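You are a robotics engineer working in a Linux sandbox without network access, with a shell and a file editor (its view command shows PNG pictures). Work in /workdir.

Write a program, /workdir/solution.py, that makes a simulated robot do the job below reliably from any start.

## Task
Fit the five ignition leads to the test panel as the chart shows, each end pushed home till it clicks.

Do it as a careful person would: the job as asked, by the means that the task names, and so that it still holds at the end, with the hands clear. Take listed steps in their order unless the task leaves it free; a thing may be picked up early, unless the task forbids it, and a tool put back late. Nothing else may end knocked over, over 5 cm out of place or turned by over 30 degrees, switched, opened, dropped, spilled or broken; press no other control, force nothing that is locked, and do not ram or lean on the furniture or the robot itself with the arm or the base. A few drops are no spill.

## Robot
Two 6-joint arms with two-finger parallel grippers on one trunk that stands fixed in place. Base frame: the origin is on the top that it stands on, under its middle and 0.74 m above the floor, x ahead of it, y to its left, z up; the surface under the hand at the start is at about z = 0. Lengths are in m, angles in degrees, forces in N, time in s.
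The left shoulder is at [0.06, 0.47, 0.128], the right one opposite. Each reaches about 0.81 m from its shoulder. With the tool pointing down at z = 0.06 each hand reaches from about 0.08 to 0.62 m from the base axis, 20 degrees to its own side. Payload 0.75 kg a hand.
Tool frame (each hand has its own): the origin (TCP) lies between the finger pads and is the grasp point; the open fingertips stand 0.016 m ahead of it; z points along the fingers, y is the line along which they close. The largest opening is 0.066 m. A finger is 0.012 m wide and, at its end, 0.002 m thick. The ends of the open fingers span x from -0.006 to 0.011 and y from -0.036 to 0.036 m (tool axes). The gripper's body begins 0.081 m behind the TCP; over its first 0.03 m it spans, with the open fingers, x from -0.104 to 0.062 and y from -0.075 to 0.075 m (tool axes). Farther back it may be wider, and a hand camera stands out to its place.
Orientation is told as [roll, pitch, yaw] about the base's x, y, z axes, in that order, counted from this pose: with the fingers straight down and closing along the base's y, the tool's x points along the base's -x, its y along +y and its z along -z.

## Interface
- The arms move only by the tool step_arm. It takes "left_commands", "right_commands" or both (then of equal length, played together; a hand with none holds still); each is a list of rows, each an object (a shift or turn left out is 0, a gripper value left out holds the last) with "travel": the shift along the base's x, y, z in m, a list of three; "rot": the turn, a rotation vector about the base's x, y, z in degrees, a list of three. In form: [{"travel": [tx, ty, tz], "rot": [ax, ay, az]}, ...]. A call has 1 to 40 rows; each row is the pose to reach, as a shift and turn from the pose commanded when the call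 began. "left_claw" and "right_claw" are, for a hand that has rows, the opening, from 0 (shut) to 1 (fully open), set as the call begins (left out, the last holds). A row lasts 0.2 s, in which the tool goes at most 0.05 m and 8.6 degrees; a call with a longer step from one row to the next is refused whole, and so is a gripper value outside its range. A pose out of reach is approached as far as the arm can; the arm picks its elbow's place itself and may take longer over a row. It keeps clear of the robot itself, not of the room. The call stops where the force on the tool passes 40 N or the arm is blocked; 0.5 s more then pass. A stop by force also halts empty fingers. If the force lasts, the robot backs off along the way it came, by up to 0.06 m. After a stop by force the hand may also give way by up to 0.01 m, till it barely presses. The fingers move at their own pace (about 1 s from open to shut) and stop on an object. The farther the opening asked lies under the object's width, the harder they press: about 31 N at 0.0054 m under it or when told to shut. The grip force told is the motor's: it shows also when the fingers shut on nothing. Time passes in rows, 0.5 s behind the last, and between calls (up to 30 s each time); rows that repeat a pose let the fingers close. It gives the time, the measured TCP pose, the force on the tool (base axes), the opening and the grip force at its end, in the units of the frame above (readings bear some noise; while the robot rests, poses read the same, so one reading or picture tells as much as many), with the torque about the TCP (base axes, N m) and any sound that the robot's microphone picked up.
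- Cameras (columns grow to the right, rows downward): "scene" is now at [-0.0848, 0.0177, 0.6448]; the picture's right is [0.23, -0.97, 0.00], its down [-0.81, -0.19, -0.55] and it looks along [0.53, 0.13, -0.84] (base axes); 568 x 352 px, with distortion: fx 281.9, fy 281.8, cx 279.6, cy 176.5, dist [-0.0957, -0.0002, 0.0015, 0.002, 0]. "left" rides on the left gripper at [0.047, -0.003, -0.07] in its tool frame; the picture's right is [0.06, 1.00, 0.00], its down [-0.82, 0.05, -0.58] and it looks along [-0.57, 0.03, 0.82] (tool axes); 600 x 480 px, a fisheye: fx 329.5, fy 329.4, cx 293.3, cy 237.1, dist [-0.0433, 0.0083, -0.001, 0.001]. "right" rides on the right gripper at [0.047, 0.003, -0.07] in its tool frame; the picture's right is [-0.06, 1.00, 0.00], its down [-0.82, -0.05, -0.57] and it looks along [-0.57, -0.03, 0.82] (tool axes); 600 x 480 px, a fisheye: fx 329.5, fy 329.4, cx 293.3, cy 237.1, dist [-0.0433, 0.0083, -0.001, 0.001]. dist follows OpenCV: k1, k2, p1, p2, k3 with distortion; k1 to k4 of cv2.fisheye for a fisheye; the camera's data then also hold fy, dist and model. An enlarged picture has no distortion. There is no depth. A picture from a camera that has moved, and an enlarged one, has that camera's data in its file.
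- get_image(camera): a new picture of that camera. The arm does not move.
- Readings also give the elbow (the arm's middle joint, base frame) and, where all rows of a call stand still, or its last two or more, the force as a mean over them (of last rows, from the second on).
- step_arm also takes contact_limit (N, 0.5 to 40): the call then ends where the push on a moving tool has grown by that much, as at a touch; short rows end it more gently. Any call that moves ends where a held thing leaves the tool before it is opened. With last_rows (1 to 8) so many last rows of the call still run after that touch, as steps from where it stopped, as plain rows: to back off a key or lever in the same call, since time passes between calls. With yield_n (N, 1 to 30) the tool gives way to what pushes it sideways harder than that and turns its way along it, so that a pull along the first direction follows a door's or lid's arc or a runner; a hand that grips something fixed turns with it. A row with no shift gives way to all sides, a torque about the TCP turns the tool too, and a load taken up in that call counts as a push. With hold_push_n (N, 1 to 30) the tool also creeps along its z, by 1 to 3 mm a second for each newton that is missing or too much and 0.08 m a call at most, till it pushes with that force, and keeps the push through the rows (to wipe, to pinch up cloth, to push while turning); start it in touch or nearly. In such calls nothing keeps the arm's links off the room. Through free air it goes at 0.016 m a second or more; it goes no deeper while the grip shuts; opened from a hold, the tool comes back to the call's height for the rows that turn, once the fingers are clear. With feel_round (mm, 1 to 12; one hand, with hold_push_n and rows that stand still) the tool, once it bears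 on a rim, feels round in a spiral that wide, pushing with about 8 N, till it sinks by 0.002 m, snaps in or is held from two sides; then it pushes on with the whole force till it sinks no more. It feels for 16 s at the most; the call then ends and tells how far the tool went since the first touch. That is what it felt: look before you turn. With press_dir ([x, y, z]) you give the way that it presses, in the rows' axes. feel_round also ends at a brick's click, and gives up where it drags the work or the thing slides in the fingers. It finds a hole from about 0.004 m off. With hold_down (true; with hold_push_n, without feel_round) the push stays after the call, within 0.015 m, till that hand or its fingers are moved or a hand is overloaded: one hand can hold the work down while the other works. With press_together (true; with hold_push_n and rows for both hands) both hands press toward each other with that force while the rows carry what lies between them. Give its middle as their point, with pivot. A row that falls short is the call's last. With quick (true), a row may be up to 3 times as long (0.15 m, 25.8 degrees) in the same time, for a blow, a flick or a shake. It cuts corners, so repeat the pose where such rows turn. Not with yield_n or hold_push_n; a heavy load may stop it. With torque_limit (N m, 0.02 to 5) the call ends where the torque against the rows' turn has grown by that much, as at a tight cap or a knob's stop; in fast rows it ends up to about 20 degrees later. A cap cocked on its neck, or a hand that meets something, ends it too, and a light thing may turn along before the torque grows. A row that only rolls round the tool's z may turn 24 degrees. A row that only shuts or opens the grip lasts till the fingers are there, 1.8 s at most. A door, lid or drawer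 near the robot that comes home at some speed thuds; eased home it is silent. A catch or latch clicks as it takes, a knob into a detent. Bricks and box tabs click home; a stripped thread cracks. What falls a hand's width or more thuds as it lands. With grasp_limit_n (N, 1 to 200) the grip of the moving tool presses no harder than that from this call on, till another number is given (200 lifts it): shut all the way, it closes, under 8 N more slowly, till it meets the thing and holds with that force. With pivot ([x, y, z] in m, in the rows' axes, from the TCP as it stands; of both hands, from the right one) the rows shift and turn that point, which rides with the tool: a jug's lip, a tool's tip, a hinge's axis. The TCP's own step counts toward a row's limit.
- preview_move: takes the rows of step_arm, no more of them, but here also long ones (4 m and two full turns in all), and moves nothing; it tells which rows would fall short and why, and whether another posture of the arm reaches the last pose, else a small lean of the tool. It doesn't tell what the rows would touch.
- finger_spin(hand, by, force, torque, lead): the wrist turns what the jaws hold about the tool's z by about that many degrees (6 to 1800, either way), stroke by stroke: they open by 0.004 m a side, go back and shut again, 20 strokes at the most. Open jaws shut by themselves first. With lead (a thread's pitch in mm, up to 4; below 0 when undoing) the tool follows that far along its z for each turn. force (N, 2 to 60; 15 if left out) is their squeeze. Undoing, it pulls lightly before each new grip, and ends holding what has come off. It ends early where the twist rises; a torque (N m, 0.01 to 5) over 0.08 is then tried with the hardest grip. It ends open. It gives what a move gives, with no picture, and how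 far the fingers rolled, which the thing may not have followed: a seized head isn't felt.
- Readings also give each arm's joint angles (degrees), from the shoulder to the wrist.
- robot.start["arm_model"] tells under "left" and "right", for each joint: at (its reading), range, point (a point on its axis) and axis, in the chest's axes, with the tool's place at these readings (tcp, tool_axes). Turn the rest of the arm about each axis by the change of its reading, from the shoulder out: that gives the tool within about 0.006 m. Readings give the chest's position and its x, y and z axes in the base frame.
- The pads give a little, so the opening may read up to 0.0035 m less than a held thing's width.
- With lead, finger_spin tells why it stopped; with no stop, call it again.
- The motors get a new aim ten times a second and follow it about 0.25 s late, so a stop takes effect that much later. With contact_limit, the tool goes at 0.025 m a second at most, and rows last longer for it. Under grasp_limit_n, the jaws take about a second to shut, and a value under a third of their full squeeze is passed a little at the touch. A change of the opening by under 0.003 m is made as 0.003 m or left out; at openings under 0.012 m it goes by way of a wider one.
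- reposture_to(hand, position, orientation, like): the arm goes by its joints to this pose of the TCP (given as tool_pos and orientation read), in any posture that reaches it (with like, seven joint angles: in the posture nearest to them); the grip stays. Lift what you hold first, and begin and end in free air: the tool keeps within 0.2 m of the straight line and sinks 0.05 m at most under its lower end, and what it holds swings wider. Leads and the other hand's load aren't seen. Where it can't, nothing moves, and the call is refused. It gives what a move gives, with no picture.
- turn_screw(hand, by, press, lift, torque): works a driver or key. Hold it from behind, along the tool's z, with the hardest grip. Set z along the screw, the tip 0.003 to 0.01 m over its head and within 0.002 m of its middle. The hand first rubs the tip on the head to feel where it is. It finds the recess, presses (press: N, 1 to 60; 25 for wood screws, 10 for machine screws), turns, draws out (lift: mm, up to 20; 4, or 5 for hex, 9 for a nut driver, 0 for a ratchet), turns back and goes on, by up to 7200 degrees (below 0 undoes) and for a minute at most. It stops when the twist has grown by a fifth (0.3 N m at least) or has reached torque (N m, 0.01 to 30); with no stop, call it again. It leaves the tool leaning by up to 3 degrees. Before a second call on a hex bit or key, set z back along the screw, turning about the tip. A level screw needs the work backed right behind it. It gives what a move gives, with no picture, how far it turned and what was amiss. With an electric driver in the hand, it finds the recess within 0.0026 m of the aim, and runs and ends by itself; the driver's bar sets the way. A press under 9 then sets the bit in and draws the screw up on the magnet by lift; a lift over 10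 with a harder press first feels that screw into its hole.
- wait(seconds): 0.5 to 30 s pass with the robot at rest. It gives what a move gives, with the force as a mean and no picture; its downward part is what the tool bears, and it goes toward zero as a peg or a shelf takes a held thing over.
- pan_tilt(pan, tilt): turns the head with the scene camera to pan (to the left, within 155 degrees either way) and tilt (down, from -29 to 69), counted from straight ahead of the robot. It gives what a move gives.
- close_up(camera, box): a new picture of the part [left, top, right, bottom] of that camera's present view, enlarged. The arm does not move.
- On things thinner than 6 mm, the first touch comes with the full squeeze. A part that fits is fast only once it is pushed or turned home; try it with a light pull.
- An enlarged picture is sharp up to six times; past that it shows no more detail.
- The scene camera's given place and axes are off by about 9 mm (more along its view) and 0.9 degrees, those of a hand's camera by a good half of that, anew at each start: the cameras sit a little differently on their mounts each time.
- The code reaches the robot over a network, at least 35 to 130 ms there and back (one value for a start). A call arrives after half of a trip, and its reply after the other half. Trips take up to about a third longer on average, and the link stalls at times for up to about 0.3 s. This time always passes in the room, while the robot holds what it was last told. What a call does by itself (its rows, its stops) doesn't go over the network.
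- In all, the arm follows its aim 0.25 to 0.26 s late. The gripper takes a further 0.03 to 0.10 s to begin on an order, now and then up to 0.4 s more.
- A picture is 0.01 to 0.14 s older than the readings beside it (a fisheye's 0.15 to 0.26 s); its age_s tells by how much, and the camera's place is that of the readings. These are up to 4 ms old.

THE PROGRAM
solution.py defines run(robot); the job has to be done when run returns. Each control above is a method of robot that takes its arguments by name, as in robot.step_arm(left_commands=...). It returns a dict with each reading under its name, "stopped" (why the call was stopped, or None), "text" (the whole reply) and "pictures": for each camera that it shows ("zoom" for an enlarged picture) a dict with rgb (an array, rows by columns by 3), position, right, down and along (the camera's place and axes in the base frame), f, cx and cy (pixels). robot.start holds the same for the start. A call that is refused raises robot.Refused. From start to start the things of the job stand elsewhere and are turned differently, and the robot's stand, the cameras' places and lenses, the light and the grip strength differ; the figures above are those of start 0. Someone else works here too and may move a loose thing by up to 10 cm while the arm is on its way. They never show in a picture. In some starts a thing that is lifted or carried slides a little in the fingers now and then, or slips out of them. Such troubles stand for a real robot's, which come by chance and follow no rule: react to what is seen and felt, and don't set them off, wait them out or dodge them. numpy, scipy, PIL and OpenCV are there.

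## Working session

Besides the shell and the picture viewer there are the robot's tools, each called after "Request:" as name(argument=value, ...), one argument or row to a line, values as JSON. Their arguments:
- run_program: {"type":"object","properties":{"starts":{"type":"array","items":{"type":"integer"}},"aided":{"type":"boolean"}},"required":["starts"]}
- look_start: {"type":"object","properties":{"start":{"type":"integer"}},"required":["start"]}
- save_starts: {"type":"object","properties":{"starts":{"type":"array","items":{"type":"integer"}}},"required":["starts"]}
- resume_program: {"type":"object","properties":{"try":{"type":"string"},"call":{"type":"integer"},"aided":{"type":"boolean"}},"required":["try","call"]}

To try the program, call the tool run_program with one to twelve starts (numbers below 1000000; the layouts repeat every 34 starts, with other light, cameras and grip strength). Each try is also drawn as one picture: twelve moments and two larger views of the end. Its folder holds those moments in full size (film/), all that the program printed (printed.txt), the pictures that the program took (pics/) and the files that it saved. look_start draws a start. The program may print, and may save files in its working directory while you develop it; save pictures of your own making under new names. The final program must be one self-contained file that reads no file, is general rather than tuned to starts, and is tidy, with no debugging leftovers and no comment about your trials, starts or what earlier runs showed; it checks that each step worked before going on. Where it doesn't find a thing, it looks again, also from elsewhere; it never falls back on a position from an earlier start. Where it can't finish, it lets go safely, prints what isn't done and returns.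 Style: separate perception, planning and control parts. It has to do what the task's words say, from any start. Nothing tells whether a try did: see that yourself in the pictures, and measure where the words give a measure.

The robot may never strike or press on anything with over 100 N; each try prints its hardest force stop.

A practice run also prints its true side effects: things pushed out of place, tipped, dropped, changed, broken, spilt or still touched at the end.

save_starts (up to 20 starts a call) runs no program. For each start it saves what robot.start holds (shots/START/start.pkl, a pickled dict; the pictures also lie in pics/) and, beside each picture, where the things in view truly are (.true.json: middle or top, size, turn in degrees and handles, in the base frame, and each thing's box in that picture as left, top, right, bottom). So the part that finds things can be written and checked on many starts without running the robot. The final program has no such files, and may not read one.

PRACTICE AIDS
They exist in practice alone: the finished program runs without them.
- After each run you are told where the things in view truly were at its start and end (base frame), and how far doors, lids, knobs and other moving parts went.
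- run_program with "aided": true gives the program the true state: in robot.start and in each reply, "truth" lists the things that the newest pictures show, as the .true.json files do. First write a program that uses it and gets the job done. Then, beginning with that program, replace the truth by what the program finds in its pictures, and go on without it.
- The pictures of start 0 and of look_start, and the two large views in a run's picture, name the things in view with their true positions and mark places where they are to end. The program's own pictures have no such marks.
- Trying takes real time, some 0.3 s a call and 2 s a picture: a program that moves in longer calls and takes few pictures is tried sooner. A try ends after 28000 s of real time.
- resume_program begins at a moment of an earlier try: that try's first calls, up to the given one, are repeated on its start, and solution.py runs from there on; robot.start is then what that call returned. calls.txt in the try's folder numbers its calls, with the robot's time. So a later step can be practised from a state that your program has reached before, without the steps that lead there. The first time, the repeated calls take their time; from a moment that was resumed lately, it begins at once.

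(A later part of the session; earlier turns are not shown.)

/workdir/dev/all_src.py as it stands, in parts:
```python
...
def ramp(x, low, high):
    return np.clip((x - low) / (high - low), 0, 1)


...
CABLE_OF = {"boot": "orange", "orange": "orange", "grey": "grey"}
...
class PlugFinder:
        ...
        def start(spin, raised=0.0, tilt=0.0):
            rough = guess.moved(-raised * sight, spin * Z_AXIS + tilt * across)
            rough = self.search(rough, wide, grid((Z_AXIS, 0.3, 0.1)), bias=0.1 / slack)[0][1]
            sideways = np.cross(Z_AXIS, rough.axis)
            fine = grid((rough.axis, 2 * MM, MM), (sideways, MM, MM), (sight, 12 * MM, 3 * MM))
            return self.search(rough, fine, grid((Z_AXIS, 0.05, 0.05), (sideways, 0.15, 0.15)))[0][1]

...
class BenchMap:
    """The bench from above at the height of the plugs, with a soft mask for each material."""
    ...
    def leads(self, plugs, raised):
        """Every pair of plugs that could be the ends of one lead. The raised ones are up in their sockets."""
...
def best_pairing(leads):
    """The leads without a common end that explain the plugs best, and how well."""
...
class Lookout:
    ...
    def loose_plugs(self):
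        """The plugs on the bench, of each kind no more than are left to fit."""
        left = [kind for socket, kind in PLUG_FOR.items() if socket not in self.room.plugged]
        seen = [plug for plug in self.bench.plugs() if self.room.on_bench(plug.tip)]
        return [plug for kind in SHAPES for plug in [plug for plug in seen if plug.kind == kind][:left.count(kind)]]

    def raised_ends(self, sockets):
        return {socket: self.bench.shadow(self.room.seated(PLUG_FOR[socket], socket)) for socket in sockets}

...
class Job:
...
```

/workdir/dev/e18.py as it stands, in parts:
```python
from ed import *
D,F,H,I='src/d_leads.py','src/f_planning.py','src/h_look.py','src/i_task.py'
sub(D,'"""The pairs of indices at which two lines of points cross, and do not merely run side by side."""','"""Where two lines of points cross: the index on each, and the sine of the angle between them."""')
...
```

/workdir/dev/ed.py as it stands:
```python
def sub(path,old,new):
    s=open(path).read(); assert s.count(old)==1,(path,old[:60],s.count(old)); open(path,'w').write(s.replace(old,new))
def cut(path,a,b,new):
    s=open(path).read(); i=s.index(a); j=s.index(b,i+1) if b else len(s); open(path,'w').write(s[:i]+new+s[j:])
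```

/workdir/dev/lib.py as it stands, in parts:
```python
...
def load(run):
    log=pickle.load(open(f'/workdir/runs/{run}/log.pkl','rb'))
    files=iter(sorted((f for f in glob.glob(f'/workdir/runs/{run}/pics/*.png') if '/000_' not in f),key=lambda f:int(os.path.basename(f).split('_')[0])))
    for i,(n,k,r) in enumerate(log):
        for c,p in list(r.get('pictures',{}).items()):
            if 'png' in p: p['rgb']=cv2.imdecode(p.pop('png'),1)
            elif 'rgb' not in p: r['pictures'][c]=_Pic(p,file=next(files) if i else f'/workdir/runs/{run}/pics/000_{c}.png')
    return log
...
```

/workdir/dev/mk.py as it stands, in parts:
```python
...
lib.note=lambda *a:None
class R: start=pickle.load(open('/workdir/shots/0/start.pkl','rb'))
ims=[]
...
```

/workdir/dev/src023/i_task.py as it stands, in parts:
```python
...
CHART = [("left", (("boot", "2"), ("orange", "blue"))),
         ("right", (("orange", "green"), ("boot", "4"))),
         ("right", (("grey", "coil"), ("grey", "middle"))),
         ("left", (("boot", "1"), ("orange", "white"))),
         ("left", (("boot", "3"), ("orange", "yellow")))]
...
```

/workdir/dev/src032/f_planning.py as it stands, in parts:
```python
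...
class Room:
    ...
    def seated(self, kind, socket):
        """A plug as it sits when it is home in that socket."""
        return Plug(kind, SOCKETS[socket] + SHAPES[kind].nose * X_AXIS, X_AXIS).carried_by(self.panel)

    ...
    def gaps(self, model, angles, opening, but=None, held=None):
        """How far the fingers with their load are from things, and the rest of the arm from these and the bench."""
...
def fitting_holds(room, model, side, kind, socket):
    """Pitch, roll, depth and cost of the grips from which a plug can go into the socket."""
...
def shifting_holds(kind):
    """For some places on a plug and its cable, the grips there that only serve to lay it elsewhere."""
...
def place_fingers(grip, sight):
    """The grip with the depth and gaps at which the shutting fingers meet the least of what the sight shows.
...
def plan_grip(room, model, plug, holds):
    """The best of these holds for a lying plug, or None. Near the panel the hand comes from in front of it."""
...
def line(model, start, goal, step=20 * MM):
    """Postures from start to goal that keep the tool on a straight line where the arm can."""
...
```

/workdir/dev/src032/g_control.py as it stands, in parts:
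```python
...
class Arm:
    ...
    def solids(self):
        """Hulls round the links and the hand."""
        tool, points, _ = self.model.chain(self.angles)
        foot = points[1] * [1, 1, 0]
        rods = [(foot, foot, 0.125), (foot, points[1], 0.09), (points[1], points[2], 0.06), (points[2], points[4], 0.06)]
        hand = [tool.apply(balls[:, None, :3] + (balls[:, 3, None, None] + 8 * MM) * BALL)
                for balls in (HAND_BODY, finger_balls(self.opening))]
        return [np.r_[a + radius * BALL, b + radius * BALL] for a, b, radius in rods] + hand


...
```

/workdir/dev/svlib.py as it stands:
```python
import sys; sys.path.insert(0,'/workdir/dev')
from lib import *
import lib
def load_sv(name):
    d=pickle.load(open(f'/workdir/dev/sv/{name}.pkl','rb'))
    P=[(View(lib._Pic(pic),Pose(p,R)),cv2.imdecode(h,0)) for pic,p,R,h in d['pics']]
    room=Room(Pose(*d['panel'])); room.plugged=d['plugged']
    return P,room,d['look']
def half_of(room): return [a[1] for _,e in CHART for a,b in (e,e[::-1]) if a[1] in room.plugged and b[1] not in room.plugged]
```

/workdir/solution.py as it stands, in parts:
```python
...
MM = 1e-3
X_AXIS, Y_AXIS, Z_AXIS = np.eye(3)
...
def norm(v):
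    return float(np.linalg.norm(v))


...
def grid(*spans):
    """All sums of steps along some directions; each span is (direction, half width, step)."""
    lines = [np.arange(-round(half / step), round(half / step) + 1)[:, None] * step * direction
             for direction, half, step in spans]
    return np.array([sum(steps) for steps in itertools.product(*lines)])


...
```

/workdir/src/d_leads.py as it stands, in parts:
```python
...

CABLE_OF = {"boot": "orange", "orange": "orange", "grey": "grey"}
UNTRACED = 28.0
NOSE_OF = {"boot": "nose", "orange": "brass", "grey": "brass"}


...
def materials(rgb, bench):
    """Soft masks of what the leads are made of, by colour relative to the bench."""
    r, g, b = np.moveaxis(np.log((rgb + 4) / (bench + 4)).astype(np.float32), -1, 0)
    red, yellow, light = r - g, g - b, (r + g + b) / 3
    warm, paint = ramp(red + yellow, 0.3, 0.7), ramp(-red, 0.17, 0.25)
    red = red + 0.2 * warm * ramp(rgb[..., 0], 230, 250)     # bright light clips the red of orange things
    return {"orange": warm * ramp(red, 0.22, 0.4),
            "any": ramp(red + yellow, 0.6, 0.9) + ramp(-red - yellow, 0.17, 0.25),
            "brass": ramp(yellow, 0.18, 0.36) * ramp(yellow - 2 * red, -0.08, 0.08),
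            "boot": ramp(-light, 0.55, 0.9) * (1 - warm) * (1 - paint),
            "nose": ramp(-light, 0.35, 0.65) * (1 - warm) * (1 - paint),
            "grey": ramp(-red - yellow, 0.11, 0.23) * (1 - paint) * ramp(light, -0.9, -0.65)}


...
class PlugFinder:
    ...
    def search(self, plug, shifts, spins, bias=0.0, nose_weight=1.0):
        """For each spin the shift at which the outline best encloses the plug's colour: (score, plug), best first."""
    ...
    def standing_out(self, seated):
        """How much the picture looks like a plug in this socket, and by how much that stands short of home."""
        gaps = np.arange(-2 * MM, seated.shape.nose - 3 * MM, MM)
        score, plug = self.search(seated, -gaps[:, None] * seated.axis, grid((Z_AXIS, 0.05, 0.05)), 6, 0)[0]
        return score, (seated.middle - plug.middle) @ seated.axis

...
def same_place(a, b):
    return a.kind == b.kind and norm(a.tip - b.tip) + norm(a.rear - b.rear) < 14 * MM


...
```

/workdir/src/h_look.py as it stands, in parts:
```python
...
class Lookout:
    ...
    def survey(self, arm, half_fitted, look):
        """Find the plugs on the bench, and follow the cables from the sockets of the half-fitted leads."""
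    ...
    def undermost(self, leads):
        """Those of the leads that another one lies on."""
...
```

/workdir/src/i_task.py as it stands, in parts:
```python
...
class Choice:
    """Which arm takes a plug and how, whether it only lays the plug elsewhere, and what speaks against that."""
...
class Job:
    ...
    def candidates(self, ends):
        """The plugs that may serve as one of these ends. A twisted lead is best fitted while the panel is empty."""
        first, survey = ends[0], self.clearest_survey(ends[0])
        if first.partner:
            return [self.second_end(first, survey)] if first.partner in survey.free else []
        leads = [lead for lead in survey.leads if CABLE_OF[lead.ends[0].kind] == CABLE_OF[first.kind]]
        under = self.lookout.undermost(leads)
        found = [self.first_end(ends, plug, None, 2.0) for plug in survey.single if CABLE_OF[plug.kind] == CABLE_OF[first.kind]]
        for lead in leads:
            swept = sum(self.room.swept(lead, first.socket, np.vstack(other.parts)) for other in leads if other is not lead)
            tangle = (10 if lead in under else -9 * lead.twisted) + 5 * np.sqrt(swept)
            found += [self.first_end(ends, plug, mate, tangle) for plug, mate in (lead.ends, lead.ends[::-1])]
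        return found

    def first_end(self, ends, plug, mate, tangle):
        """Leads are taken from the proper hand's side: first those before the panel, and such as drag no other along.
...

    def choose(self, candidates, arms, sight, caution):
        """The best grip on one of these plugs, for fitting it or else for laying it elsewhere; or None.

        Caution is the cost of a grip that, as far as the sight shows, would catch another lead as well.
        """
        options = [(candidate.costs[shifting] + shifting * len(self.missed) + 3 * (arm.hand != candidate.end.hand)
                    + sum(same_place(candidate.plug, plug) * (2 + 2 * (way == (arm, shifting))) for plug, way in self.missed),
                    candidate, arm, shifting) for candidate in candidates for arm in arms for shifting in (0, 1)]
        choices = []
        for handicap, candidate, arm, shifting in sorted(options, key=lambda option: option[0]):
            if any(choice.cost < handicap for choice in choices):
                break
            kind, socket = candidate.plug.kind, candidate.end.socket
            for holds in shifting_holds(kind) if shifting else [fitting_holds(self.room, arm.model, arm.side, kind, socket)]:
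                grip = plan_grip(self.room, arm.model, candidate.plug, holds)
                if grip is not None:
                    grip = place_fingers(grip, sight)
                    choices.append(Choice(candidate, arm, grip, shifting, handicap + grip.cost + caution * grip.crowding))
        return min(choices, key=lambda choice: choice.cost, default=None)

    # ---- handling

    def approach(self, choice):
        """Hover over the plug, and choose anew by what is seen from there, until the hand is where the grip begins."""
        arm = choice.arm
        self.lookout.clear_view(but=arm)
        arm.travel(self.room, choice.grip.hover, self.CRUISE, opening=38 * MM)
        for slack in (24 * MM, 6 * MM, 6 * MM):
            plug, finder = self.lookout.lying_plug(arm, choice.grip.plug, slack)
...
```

View /workdir/view/m1.png

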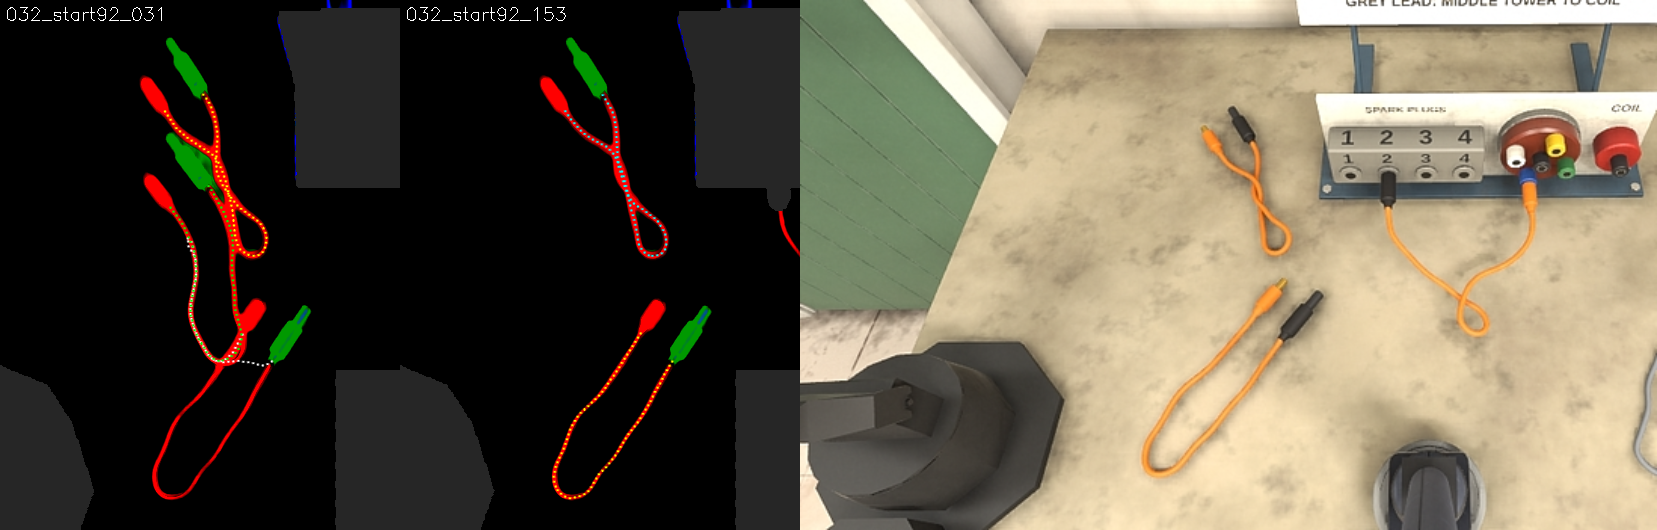

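```bash
cd /workdir/dev && cat > mk5.py <<'E'
from svlib import *
lib.note=lambda *a:None
class R: start=pickle.load(open('/workdir/shots/0/start.pkl','rb'))
_m=lib.materials
def mat(rgb,bench):
    d=_m(rgb,bench); r,g,b=np.moveaxis(np.log((rgb+4)/(bench+4)).astype(np.float32),-1,0); d['w1']=ramp(r-b,0.3,0.7); d['w2']=ramp(r-b,0.2,0.55); return d
lib.materials=mat
out=[]
files=sorted(glob.glob('/workdir/dev/sv/03*.pkl'))
for f in files[int(sys.argv[1])::2]:
    n=os.path.basename(f)[:-4]; d=pickle.load(open(f,'rb'))
    if d['look'] or (len(d['plugged'])%2==0 and len(d['plugged'])>2) or int(n[-3:])>420: continue
    P,room,look=load_sv(n)
    job=Job(R); L=job.lookout; job.room=L.room=room
    L.bench=B=BenchMap(P); plugs=L.loose_plugs(); raised=list(L.raised_ends(half_of(room)).values())
    res=[]
    for name in ('orange','w1','w2'):
        lib.CABLE_OF.update(boot=name,orange=name)
        op=[l for l in B.leads(plugs,raised) if l.ends[0].kind!='grey']; g,ls=best_pairing(op)
        m=min([g-best_pairing([o for o in op if o is not l])[0] for l in ls if not raised or l.ends[1] in raised],default=99)
        E=plugs+raised
        res.append((round(m,1),sorted((E.index(l.ends[0]),E.index(l.ends[1])) for l in ls),round(max([l.cost for l in ls],default=0))))
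    lib.CABLE_OF.update(boot='orange',orange='orange')
    out.append((n,len(raised),res))
pickle.dump(out,open(f'/tmp/mk5_{sys.argv[1]}.pkl','wb'))
E
(python mk5.py 0 &  python mk5.py 1; wait); python - <<'E'
import pickle,numpy as np
o=sorted(pickle.load(open('/tmp/mk5_0.pkl','rb'))+pickle.load(open('/tmp/mk5_1.pkl','rb')))
o=[x for x in o if x[2][0][0]<99]
for r in (0,1):
    M=np.array([[v[0] for v in x[2]] for x in o if x[1]==r]); print(r,len(M),M.mean(0).round(1),(M<6).sum(0),(M<2.5).sum(0))
for n,r,res in o:
    if res[0][1]!=res[1][1] or res[0][1]!=res[2][1] or min(v[0] for v in res)<4 and np.ptp([v[0] for v in res])>1.5: print(n,r,[(float(v[0]),v[1]==res[0][1],v[2]) for v in res])
E
```

```text
0 64 [21.7 23.  23.1] [8 8 8] [4 3 3]
1 98 [21.9 24.7 24.8] [7 4 5] [3 4 4]
032_start34_116 1 [(3.0, True, 28), (21.3, True, 10), (28.4, True, 3)]
032_start86_315 1 [(3.0, True, 14), (0.4, True, 4), (0.7, True, 3)]
032_start92_031 0 [(0.5, True, 25), (25.5, True, 6), (28.3, True, 3)]
032_start92_192 1 [(3.0, True, 28), (23.6, True, 7), (28.9, True, 3)]
032_start97_088 1 [(23.3, True, 8), (21.2, True, 10), (3.0, True, 28)]
```

```bash
cd /workdir && python - <<'E'
import sys; sys.path.insert(0,'dev')
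from ed import *
sub('src/d_leads.py','''CABLE_OF = {"boot": "orange", "orange": "orange", "grey": "grey"}
UNTRACED = 28.0
NOSE_OF = {"boot": "nose", "orange": "brass", "grey": "brass"}
''','''# The materials of the cable and of the nose for each kind of plug.
CABLE_OF = {"boot": "warm", "orange": "warm", "grey": "grey"}
NOSE_OF = {"boot": "nose", "orange": "brass", "grey": "brass"}
UNTRACED = 28.0     # the cost of a cable that cannot be followed from end to end
''')
sub('src/d_leads.py','''    return {"orange": warm * ramp(red, 0.22, 0.4),
''','''    return {"warm": warm,
            "orange": warm * ramp(red, 0.22, 0.4),
''')
E
cat dev/build.sh; cat src/c_panel.py src/bb_kinematics.py; awk 'length>120 && !/# DEV$/ {print FILENAME": "FNR": "$0}' src/*.py
```

```text
#!/bin/bash
cd /workdir
for f in src/[a-y]*.py; do cat $f; done > solution.py
for f in "$@"; do cat dev/$f.py >> solution.py; done
python -m py_compile solution.py && wc -l solution.py
# ======================================================================================
# Perception: edges, fingers and the panel
# ======================================================================================


def sample(image, pixels):
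    """Bilinear samples of an image at an array of pixel positions with two leading axes."""
    pixels = np.asarray(pixels, np.float32)
    return cv2.remap(image, pixels[..., 0], pixels[..., 1], cv2.INTER_LINEAR,
                     borderMode=cv2.BORDER_REPLICATE)


def blur(image, sigma):
    return cv2.GaussianBlur(image.astype(np.float32), (0, 0), sigma)


def log_value(view, sigma=0.6):
    return np.log(blur(view.rgb, sigma).max(2) + 12)


def normals_of(view, points, tangents, pose=None):
    """Pixels of points on a curve, and the curve's normals in the picture."""
    pixels = view.project(points, pose)
    along = unit(view.project(points + 1e-4 * tangents, pose) - pixels)
    return pixels, np.stack([along[..., 1], -along[..., 0]], -1)


def nearest_edges(image, pixels, normals, reach):
    """The strongest step near each pixel along its normal: rising in grey, any in colour."""
    steps = np.arange(-reach - 1, reach + 1.01, 0.5)
    profiles = sample(image, pixels[:, None] + steps[None, :, None] * normals[:, None])
    slope = profiles[:, 4:] - profiles[:, :-4]
    if slope.ndim == 3:
        slope = np.linalg.norm(slope, axis=2)
    steps = steps[2:-2]
    best = np.clip((slope * np.exp(-0.5 * (steps / reach) ** 2)).argmax(1), 1, len(steps) - 2)
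    before, peak, after = (slope[np.arange(len(best)), best + k] for k in (-1, 0, 1))
    nudge = np.clip(0.5 * (before - after) / np.minimum(before - 2 * peak + after, -1e-6), -1, 1)
    return pixels + (steps[best] + 0.5 * nudge)[:, None] * normals, peak


def robust(residuals, scale):
    """Residuals whose squares add up to a Cauchy loss."""
    return np.sign(residuals) * np.sqrt(np.log1p((residuals / scale) ** 2))


def solve(residuals, start):
    return least_squares(residuals, start, x_scale=1e-3, max_nfev=30).x


def finger_edges(opening):
    points, tangents = [], []
    for side in (-1, 1):
        corners = (FINGER_OUTLINE + [0, opening / 2, 0]) * [1, side, 1]
        for a, b, count in zip(corners, corners[1:], (14, 1, 8, 14)):
            points += [a + (b - a) * (k + 1) / (count + 1) for k in range(count)]
            tangents += [-side * unit(b - a)] * count
    return np.array(points), np.array(tangents)


def locate_camera_on_hand(view, nominal, opening):
    """The hand camera's pose in the tool frame from the outline of the fingers, or None."""
    points, tangents = finger_edges(opening)
    _, normals = normals_of(view, points, tangents, nominal)
    shifts = grid(*zip(nominal.R.T, [15 * MM] * 3, np.array([1.25, 1.25, 2.5]) * MM))
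    pixels = view.project(points[None] - shifts[:, None], nominal)
    coarse, gap = log_value(view, view.f[0] / 250), view.f[0] / 150
    contrast = sample(coarse, pixels + gap * normals) - sample(coarse, pixels - gap * normals)
    x = np.r_[shifts[np.clip(contrast, -0.4, 0.4).mean(1).argmax()], 0, 0, 0]
    image = blur(view.rgb, 0.6)
    for reach in (6, 3, 2):
        edges, strength = nearest_edges(image, view.project(points, nominal.moved(x[:3], x[3:])), normals, reach)

        def misses(x):
            return np.sum((view.project(points, nominal.moved(x[:3], x[3:])) - edges) * normals, 1)

        x = solve(lambda x: np.r_[robust(misses(x), reach / 4) * np.minimum(strength / 20, 1), x[3:] / 0.008], x)
    found = (np.abs(misses(x)) < 0.7) & (strength > 10)
    return nominal.moved(x[:3], x[3:]) if found.mean() > 0.75 else None


def guess_panel(view):
    """Rough pose of the panel from its red, yellow, green and blue parts."""
    r, g, b = np.moveaxis(np.log(blur(view.rgb, 0.8) + 12), 2, 0)
    tints = {"red": np.minimum(r - g, 0.7) - 2 * np.maximum(g - b - 0.25, 0), "yellow": np.minimum(r, g) - b,
             "green": g - np.maximum(r, b), "blue": b - r}
    marks = [("red", SOCKETS["coil"] + [0.02, y, 0.012]) for y in (-0.014, 0.014)]
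    marks += [("red", SOCKETS["middle"] + [0.02, y, z]) for y, z in ((0.015, 0.03), (-0.03, 0.012))]
    marks += [(name, SOCKETS[name] + [0.006, 0, 0.006]) for name in ("yellow", "green", "blue")]
    marks += [("blue", np.array([0.025, y, 0.005])) for y in np.linspace(-0.1, 0.24, 5)]
    x, y = np.meshgrid(np.arange(0.22, 0.62, 0.003), np.arange(-0.35, 0.25, 0.003))
    places = np.stack([x, y, 0 * x], -1)
    score = sum(sample(np.clip(tints[tint], 0, 0.7), view.project(places + mark)) for tint, mark in marks)
    return Pose(places.reshape(-1, 3)[blur(score, 1).argmax()], np.eye(3))


def hole_candidates(view, panel, names, slack):
    """Dark discs with a lighter rim in the plane of the sockets: (panel-frame place, radius, score)."""
    cell = 0.4 * MM
    places = np.array([SOCKETS[name] for name in names])
    low, high = places.min(0) - slack - 9 * MM, places.max(0) + slack + 9 * MM
    y, z = np.meshgrid(np.arange(low[1], high[1], cell), np.arange(low[2], high[2], cell))
    plane = np.stack([0 * y + places[:, 0].mean(), y, z], -1)
    pixels = view.project(panel.apply(plane))
    flat = sample(log_value(view), pixels)
    inner, rim = blur(flat, 1), cv2.dilate(flat, np.ones((3, 3), np.uint8))
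    angles = np.linspace(0, 2 * np.pi, 16, endpoint=False)

    def ring(image, radius):
        return np.array([np.roll(image, (round(radius / cell * np.sin(a)), round(radius / cell * np.cos(a))), (0, 1))
                         for a in angles])

    found = []
    for radius in {hole_radius(name) for name in names}:
        steps = np.sort(ring(rim, radius + 0.5 * MM) - ring(inner, radius - 1.2 * MM), 0)
        score = blur(np.minimum(steps[2:9].mean(0), 1.5) * view.shows(pixels, 4), 1)
        peaks = (score == ndimage.maximum_filter(score, 15)) & (score > 0.15)
        found += [(plane[i, j], radius, score[i, j]) for i, j in zip(*np.nonzero(peaks))]
    return found


def match_holes(view, panel, names, slack):
    """Pixels of the sockets, by the shift, turn and scale of their pattern that explain most dark discs."""
    pairs = [(name, place, min(score, 0.6)) for place, radius, score in hole_candidates(view, panel, names, slack)
             for name in names if radius == hole_radius(name) and norm((place - SOCKETS[name])[1:]) < slack]
    if not pairs:
        return {}
    owners, places, scores = map(np.array, zip(*pairs))
    pattern, found = np.array([SOCKETS[name] for name in owners]) @ [0, 1, 1j], places @ [0, 1, 1j]
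    best, best_total = {}, 0.0
    for warp in grid((1, 3.5 * slack, 0.04), (1j, 2 * slack, 0.04)).ravel():
        shifts = found - pattern - warp * (pattern - pattern.mean())
        fits = scores * (1 - (np.abs(shifts[:, None] - shifts) / (2 * MM + slack / 6)) ** 2)
        fits = {name: np.maximum(fits, 0) * (owners == name) for name in names}
        totals = sum(fit.max(1) for fit in fits.values()) * (1 - 0.3 * np.abs(shifts / slack) ** 2 - abs(warp) / 2)
        k = totals.argmax()
        if totals[k] > best_total:
            best, best_total = {name: places[fit[k].argmax()] for name, fit in fits.items() if fit[k].any()}, totals[k]
    return {name: view.project(panel.apply(place)) for name, place in best.items()}


@dataclass
class Sighting:
    """Rims of sockets in one picture: panel-frame points and the edges that were found for them."""
    view: View
    camera: Pose
    names: list
    points: np.ndarray
    edges: np.ndarray
    normals: np.ndarray

    def misses(self, camera_in_panel):
        return np.sum((self.view.project(self.points, camera_in_panel) - self.edges) * self.normals, 1)

    def linearised(self):
        """Six misses, and their slopes by the camera's pose, that stand for all; rims may look too wide or narrow."""
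        misses = self.misses(self.camera)
        slopes = [(self.misses(self.camera.moved(step[:3], step[3:])) - misses) / 1e-5 for step in 1e-5 * np.eye(6)]
        table = np.r_[np.c_[np.ones_like(misses), np.transpose(slopes), misses], [3 * np.eye(8)[0]]]
        reduced = np.linalg.qr(table, mode="r")[1:7]
        return reduced[:, 1:7], reduced[:, 7]


def sight_sockets(view, hidden, panel, names, slack, doubt):
    """Fit the camera's pose in the panel frame to the rims of the sockets; None if none is seen.

    doubt is the spread (m, rad) of the pose that the view and the panel imply."""
    prior = panel.inverse() @ view.pose
    names = [name for name in names if view.shows(view.project(SOCKETS[name], prior), -60)]
    centres = match_holes(view, panel, names, slack) if names else {}
    if not centres:
        return None
    spread = np.repeat(doubt, 3)
    places, pixels = np.array([SOCKETS[name] for name in centres]), np.array(list(centres.values()))
    scale = view.f[0] / norm(places.mean(0) - prior.p) * MM
    x = np.zeros(6)
    for width in (4.0, 0.7):
        x = solve(lambda x: np.r_[3 * robust(view.project(places, prior.moved(x[:3], x[3:])) - pixels,
                                             width * scale).ravel(), x / spread], x)
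    angles = np.linspace(0, 2 * np.pi, 36, endpoint=False)
    circle = np.c_[0 * angles, np.cos(angles), np.sin(angles)]
    points = np.concatenate([SOCKETS[name] + hole_radius(name) * circle for name in names])
    tangents = np.tile(np.cross(X_AXIS, circle), (len(names), 1))
    image = blur(view.rgb, 0.6).max(2)
    usable = np.repeat([name in centres for name in names], len(angles))
    for reach in (max(1.2 * scale, 2), max(0.6 * scale, 1.5), max(0.4 * scale, 1.5)):
        rims, normals = normals_of(view, points, tangents, prior.moved(x[:3], x[3:]))
        edges, strength = nearest_edges(image, rims, normals, round(reach * 2) / 2)
        clear = (strength > 5) & view.shows(rims, 4) & ~sample(hidden, [rims, rims + 4 * normals]).any(0)
        usable = usable & clear
        seen = Sighting(view, prior, names, points[usable], edges[usable], normals[usable])
        x = solve(lambda x: np.r_[robust(seen.misses(prior.moved(x[:3], x[3:])), reach / 3), x / spread], x)
        pose = prior.moved(x[:3], x[3:])
        close = np.abs(np.sum((view.project(points, pose) - edges) * normals, 1)) < max(0.7, reach / 3)
        good = (close & clear).reshape(len(names), -1)
        whole = good.mean(1) > 0.55
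        usable = np.repeat(whole, len(angles))
        if not whole.any():
            return None
    usable &= good.ravel()
    return Sighting(view, pose, [name for name, ok in zip(names, whole) if ok],
                    points[usable], edges[usable], normals[usable])


class Calibration:
    """Where an arm truly is at given readings, learnt from what its camera sees of the sockets."""

    SPREAD = np.r_[15 * MM, 15 * MM, 2 * MM, 0.002, 0.002, 0.015,      # base against the panel
                   0.02, 0.012, 0.012, 0.04, 0.04, 0.04,                # joints
                   [1.5 * MM] * 3, [0.01] * 3]                          # tool
    JITTER = np.repeat([0.15 * MM, 0.001], 3)

    def __init__(self, nominal, panel):
        self.nominal, self.panel, self.model = nominal, panel, nominal
        self.errors = np.zeros(len(self.SPREAD))
        self.fixes = []

    def arm(self, errors):
        x = errors * self.SPREAD
        base = self.panel.moved(x[:3], x[3:6]) @ self.panel.inverse()
        return self.nominal.corrected(base, x[6:12], ORIGIN.moved(x[12:15], x[15:]))

    def add(self, angles, mount, sighting):
        self.fixes.append((angles, mount, sighting.camera, *sighting.linearised()))
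        self.focus(angles)

    def focus(self, posture):
        """Fit the model anew, trusting the sightings from near this posture most."""
        whiteners = []
        for angles, _, _, slopes, _ in self.fixes:
            jitter = slopes * self.JITTER * (1 + norm(angles - posture) / 0.3)
            whiteners.append(np.linalg.inv(np.linalg.cholesky(np.eye(6) + jitter @ jitter.T)))

        def residuals(errors):
            arm, to_panel = self.arm(errors), self.panel.inverse()
            misses = [whiten @ (slopes @ camera.to(to_panel @ arm.forward(angles) @ mount) + miss)
                      for whiten, (angles, mount, camera, slopes, miss) in zip(whiteners, self.fixes)]
            return np.r_[4 * robust(np.ravel(misses), 4), errors]

        self.errors = least_squares(residuals, self.errors, max_nfev=25, ftol=1e-4).x
        self.model = self.arm(self.errors)


# ======================================================================================
# The arm's model
# ======================================================================================

JOINTS = [0, 1, 3, 4, 5, 6]
SIDES = {"left": 1, "right": -1}
ORIGIN = Pose(np.zeros(3), np.eye(3))


def frame_of(position, axes):
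    return Pose(np.array(position, float), Rotation.from_matrix(np.transpose(axes)).as_matrix())


@dataclass(frozen=True, eq=False)
class Kinematics:
    """One arm as a chain of six turning axes in the base frame, as it stands at the angles `home`."""
    home: np.ndarray
    limits: np.ndarray
    points: np.ndarray
    axes: np.ndarray
    tool: Pose

    @classmethod
    def of(cls, start, hand):
        model, chest = start["arm_model"][hand], frame_of(start["chest position"], start["chest axes"])
        return cls(np.radians(model["at"])[JOINTS], np.radians(model["range"])[JOINTS],
                   chest.apply(np.array(model["point"])[JOINTS]), unit(np.array(model["axis"])[JOINTS]) @ chest.R.T,
                   chest @ frame_of(model["tcp"], model["tool_axes"]))

    def corrected(self, base, offsets, tool):
        """The same arm on a displaced base, with offsets in its joints and a displaced tool."""
        return Kinematics(self.home - offsets, self.limits, base.apply(self.points), self.axes @ base.R.T,
                          base @ self.tool @ tool)

    def chain(self, angles):
        """The tool's pose, and a point on each axis with its direction."""
        R, p = np.eye(3), np.zeros(3)
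        points, axes = np.empty((6, 3)), np.empty((6, 3))
        for j in range(6):
            points[j], axes[j] = R @ self.points[j] + p, R @ self.axes[j]
            R = R @ turn(self.axes[j] * (angles[j] - self.home[j]))
            p = points[j] - R @ self.points[j]
        return Pose(p, R) @ self.tool, points, axes

    def forward(self, angles):
        return self.chain(angles)[0]

    def inverse(self, pose, seed):
        """Joint angles near the seed that reach the pose, or None."""
        angles = np.array(seed, float)
        weights = np.array([1, 1, 1, 0.2, 0.2, 0.2])
        for _ in range(30):
            tool, points, axes = self.chain(angles)
            miss = tool.to(pose) * weights
            if norm(miss) < 0.02 * MM:
                return angles
            J = (np.c_[np.cross(axes, tool.p - points), axes] * weights).T
            step = np.linalg.solve(J.T @ J + 1e-5 * np.eye(6), J.T @ miss)
            angles += step * min(1.0, 0.5 / np.abs(step).max())
        return None

    def posture(self, pose):
        """Joint angles for the pose with the elbow up and the wrist unflipped, clear of the limits, or None."""
        shoulder, elbow, wrist = self.points[[1, 2, 4]]
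        upper, lower = norm(elbow - shoulder), norm(wrist - elbow)
        reach = pose.apply(self.tool.local(wrist)) - shoulder
        if norm(reach) > upper + lower - 8 * MM or norm(reach[:2]) < 0.1:
            return None
        azimuth = yaw_of(reach)
        angles = self.inverse(pose, np.radians([-azimuth, 0, 80, 0, 80, wrap(yaw_of(pose.R[:, 1]) - 90 - azimuth)]))
        if angles is None:
            return None
        angles = np.radians(wrap(np.degrees(angles)))
        inside = np.all(np.abs(angles - self.limits.mean(1)) < np.ptp(self.limits, axis=1) / 2 - 0.08)
        return angles if inside and angles[2] > 0.4 and angles[4] > 0.2 and abs(angles[3]) < 1.9 else None
src/d_leads.py: 136:         """The share of the outline that fits the edges, and the plug so fitted; doubts(plug) adds what else is known."""
src/d_leads.py: 188:         found = self.search(guess, grid((X_AXIS, 12 * MM, MM), (Z_AXIS, 9 * MM, 1.5 * MM)), grid((Y_AXIS, 0.42, 0.07)), 4)
src/f_planning.py: 390:         path = [angles for a, b in zip(stops, stops[1:]) if norm(a - b) > 1e-6 for angles in line(model, a, b)] or [goal]
src/g_control.py: 158:         rods = [(foot, foot, 0.125), (foot, points[1], 0.09), (points[1], points[2], 0.06), (points[2], points[4], 0.06)]
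src/g_control.py: 174:     PUSHES = [(10, 0, 0), (14, 0, 0), (18, 0, 0), (22, 0, 3), (24, 5, -3), (24, -4, 0), (26, 5, 3), (26, 0, -4), (28, 6, 0)]
src/h_look.py: 36:     VIEWPOINTS = [(0.02, 0.2, -10, 0), (0.06, 0.2, 0, 10), (0.0, 0.16, -30, 0), (0.03, 0.15, 0, 30), (0.07, 0.15, 10, 0)]
src/h_look.py: 229:         leads = best_pairing([lead for lead in self.bench.leads(single, raised) if lead.ends[1] in raised])[1] if single else []
src/i_task.py: 60:                   for (kind, socket), (_, other) in (ends, ends[::-1]) if socket not in plugged] for hand, ends in CHART]
src/i_task.py: 83:         found = [self.first_end(ends, plug, None, 2.0) for plug in survey.single if CABLE_OF[plug.kind] == CABLE_OF[first.kind]]
src/i_task.py: 85:             swept = sum(self.room.swept(lead, first.socket, np.vstack(other.parts)) for other in leads if other is not lead)
src/i_task.py: 125:                     + sum(same_place(candidate.plug, plug) * (2 + 2 * (way == (arm, shifting))) for plug, way in self.missed),
src/i_task.py: 132:             for holds in shifting_holds(kind) if shifting else [fitting_holds(self.room, arm.model, arm.side, kind, socket)]:
src/i_task.py: 136:                     choices.append(Choice(candidate, arm, grip, shifting, handicap + grip.cost + caution * grip.crowding))
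```

```bash
cd /workdir && python - <<'E'
import sys; sys.path.insert(0,'dev')
from ed import *
sub('src/d_leads.py','''"""The share of the outline that fits the edges, and the plug so fitted; doubts(plug) adds what else is known."""''','''"""The share of the outline that fits the edges, and the fitted plug; doubts(plug) adds what else is known."""''')
sub('src/d_leads.py','''        found = self.search(guess, grid((X_AXIS, 12 * MM, MM), (Z_AXIS, 9 * MM, 1.5 * MM)), grid((Y_AXIS, 0.42, 0.07)), 4)
''','''        shifts = grid((X_AXIS, 12 * MM, MM), (Z_AXIS, 9 * MM, 1.5 * MM))
        found = self.search(guess, shifts, grid((Y_AXIS, 0.42, 0.07)), bias=4)
''')
sub('src/d_leads.py','''        score, plug = self.search(seated, -gaps[:, None] * seated.axis, grid((Z_AXIS, 0.05, 0.05)), 6, 0)[0]
''','''        spins = grid((Z_AXIS, 0.05, 0.05))
        score, plug = self.search(seated, -gaps[:, None] * seated.axis, spins, bias=6, nose_weight=0)[0]
''')
sub('src/f_planning.py','''        path = [angles for a, b in zip(stops, stops[1:]) if norm(a - b) > 1e-6 for angles in line(model, a, b)] or [goal]
''','''        legs = [line(model, a, b) for a, b in zip(stops, stops[1:]) if norm(a - b) > 1e-6]
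        path = sum(legs, []) or [goal]
''')
sub('src/g_control.py','''        foot = points[1] * [1, 1, 0]
        rods = [(foot, foot, 0.125), (foot, points[1], 0.09), (points[1], points[2], 0.06), (points[2], points[4], 0.06)]
''','''        shoulder, elbow, wrist = points[[1, 2, 4]]
        foot = shoulder * [1, 1, 0]
        rods = [(foot, foot, 0.125), (foot, shoulder, 0.09), (shoulder, elbow, 0.06), (elbow, wrist, 0.06)]
''')
sub('src/g_control.py','''    PUSHES = [(10, 0, 0), (14, 0, 0), (18, 0, 0), (22, 0, 3), (24, 5, -3), (24, -4, 0), (26, 5, 3), (26, 0, -4), (28, 6, 0)]
''','''    PUSHES = [(10, 0, 0), (14, 0, 0), (18, 0, 0), (22, 0, 3), (24, 5, -3),
              (24, -4, 0), (26, 5, 3), (26, 0, -4), (28, 6, 0)]
''')
sub('src/h_look.py','''    VIEWPOINTS = [(0.02, 0.2, -10, 0), (0.06, 0.2, 0, 10), (0.0, 0.16, -30, 0), (0.03, 0.15, 0, 30), (0.07, 0.15, 10, 0)]
''','''    VIEWPOINTS = [(0.02, 0.2, -10, 0), (0.06, 0.2, 0, 10), (0, 0.16, -30, 0), (0.03, 0.15, 0, 30), (0.07, 0.15, 10, 0)]
''')
sub('src/h_look.py','''        leads = best_pairing([lead for lead in self.bench.leads(single, raised) if lead.ends[1] in raised])[1] if single else []
''','''        _, leads = best_pairing([lead for lead in self.bench.leads(single, raised) if lead.ends[1] in raised])
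''')
sub('src/i_task.py','''                  for (kind, socket), (_, other) in (ends, ends[::-1]) if socket not in plugged] for hand, ends in CHART]
''','''                  for (kind, socket), (_, other) in (ends, ends[::-1]) if socket not in plugged]
                 for hand, ends in CHART]
''')
cut('src/i_task.py','''        leads = [lead for lead in survey.leads if CABLE_OF''','''            tangle = (10''','''        cable = CABLE_OF[first.kind]
        leads = [lead for lead in survey.leads if CABLE_OF[lead.ends[0].kind] == cable]
        under = self.lookout.undermost(leads)
        found = [self.first_end(ends, plug, None, 2.0) for plug in survey.single if CABLE_OF[plug.kind] == cable]
        for lead in leads:
            others = [np.vstack(other.parts) for other in leads if other is not lead]
            swept = sum(self.room.swept(lead, first.socket, points) for points in others)
''')
cut('src/i_task.py','''    def choose(self, candidates''','''    # ---- handling''','''    def handicap(self, candidate, arm, shifting):
        """What speaks against a way of dealing with a plug, apart from the grip; more if it has been tried before."""
        repeats = sum(2 + 2 * (way == (arm, shifting)) for plug, way in self.missed if same_place(candidate.plug, plug))
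        return candidate.costs[shifting] + shifting * len(self.missed) + 3 * (arm.hand != candidate.end.hand) + repeats

    def choose(self, candidates, arms, sight, caution):
        """The best grip on one of these plugs, for fitting it or else for laying it elsewhere; or None.

        Caution is the cost of a grip that, as far as the sight shows, would catch another lead as well.
        """
        choices = []
        options = sorted(itertools.product(candidates, arms, (0, 1)), key=lambda option: self.handicap(*option))
        for candidate, arm, shifting in options:
            handicap = self.handicap(candidate, arm, shifting)
            if any(choice.cost < handicap for choice in choices):
                break
            kind, socket = candidate.plug.kind, candidate.end.socket
            ways = shifting_holds(kind) if shifting else [fitting_holds(self.room, arm.model, arm.side, kind, socket)]
            for holds in ways:
                grip = plan_grip(self.room, arm.model, candidate.plug, holds)
                if grip is not None:
                    grip = place_fingers(grip, sight)
                    cost = handicap + grip.cost + caution * grip.crowding
                    choices.append(Choice(candidate, arm, grip, shifting, cost))
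        return min(choices, key=lambda choice: choice.cost, default=None)

''')
E
cat > dev/build.sh <<'E'
#!/bin/bash
# build.sh final -> no debug lines; build.sh EXTRA... -> debug build with dev/EXTRA.py appended
cd /workdir
python - "$@" <<'P'
import sys,glob,re
text='\n\n\n'.join(open(f).read().strip('\n') for f in sorted(glob.glob('src/[a-y]*.py')))+'\n'
if sys.argv[1:]==['final']:
    text=re.sub(r'\n{4,}','\n\n\n',''.join(l for l in text.splitlines(True) if not l.rstrip().endswith('# DEV')))
else:
    text+=''.join('\n\n'+open(f'dev/{f}.py').read() for f in sys.argv[1:])
open('solution.py','w').write(text)
P
python -m py_compile solution.py && wc -l solution.py
E
dev/build.sh final; grep -n "note(" solution.py; dev/build.sh logproxy; python dev/names.py; python dev/smoke.py 032_start37 200 | tail -5; cat dev/logproxy.py
```

```text
2286 solution.py
2350 solution.py
undefined set()
unused []
long [(2350, 148)]
164   grip 33 0 0.031 [5. 5.] 0.0 1.2 
188 survey 0 5 plugs [2, 2, 2] [29.5]
188 right grey middle [ -60.78 -222.47    7.5 ] -47  0.0
190   grip 26 0 0.031 [5. 5.] 0.0 0.0 



import pickle as _pickle, traceback as _tb, time as _time
np.set_printoptions(precision=1,suppress=True,linewidth=200)
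class _Proxy:
    def __init__(s,robot):
        s._r=robot; s.Refused=robot.Refused; s.start=robot.start; s.log=[('start',{},s._pack(robot.start))]; s.inside=0
    def _pack(s,r):
        r=dict(r); r['pictures']={c:{k:v for k,v in p.items() if k!='rgb'} for c,p in r.get('pictures',{}).items()}
        return r
    def __getattr__(s,name):
        def f(**k):
            t=_time.time(); r=getattr(s._r,name)(**k); s.inside+=_time.time()-t; s.log.append((name,k,s._pack(r)))
            if len(s.log)%40==0: _pickle.dump(s.log,open('log.pkl','wb'))
            return r
        return f
_run=run
_P=None
_LINES=open('notes.txt','w',buffering=1)
def note(*words):
    print('[%d]'%(len(_P.log)-1),*[round(w,4) if isinstance(w,float) else w for w in words],file=_LINES)
def run(robot):
    global _P
    _P=_Proxy(robot); t=_time.time()
    try: _run(_P)
    except Exception:
        print(_tb.format_exc()[-700:]); note(_tb.format_exc())
    finally:
        _pickle.dump(_P.log,open('log.pkl','wb')); print('real %.0f s, in calls %.0f s, cpu %.0f s'%(_time.time()-t,_P.inside,_time.process_time()))
```

```bash
cd /workdir && cp -r src dev/src033
```

```text
(no output)
```

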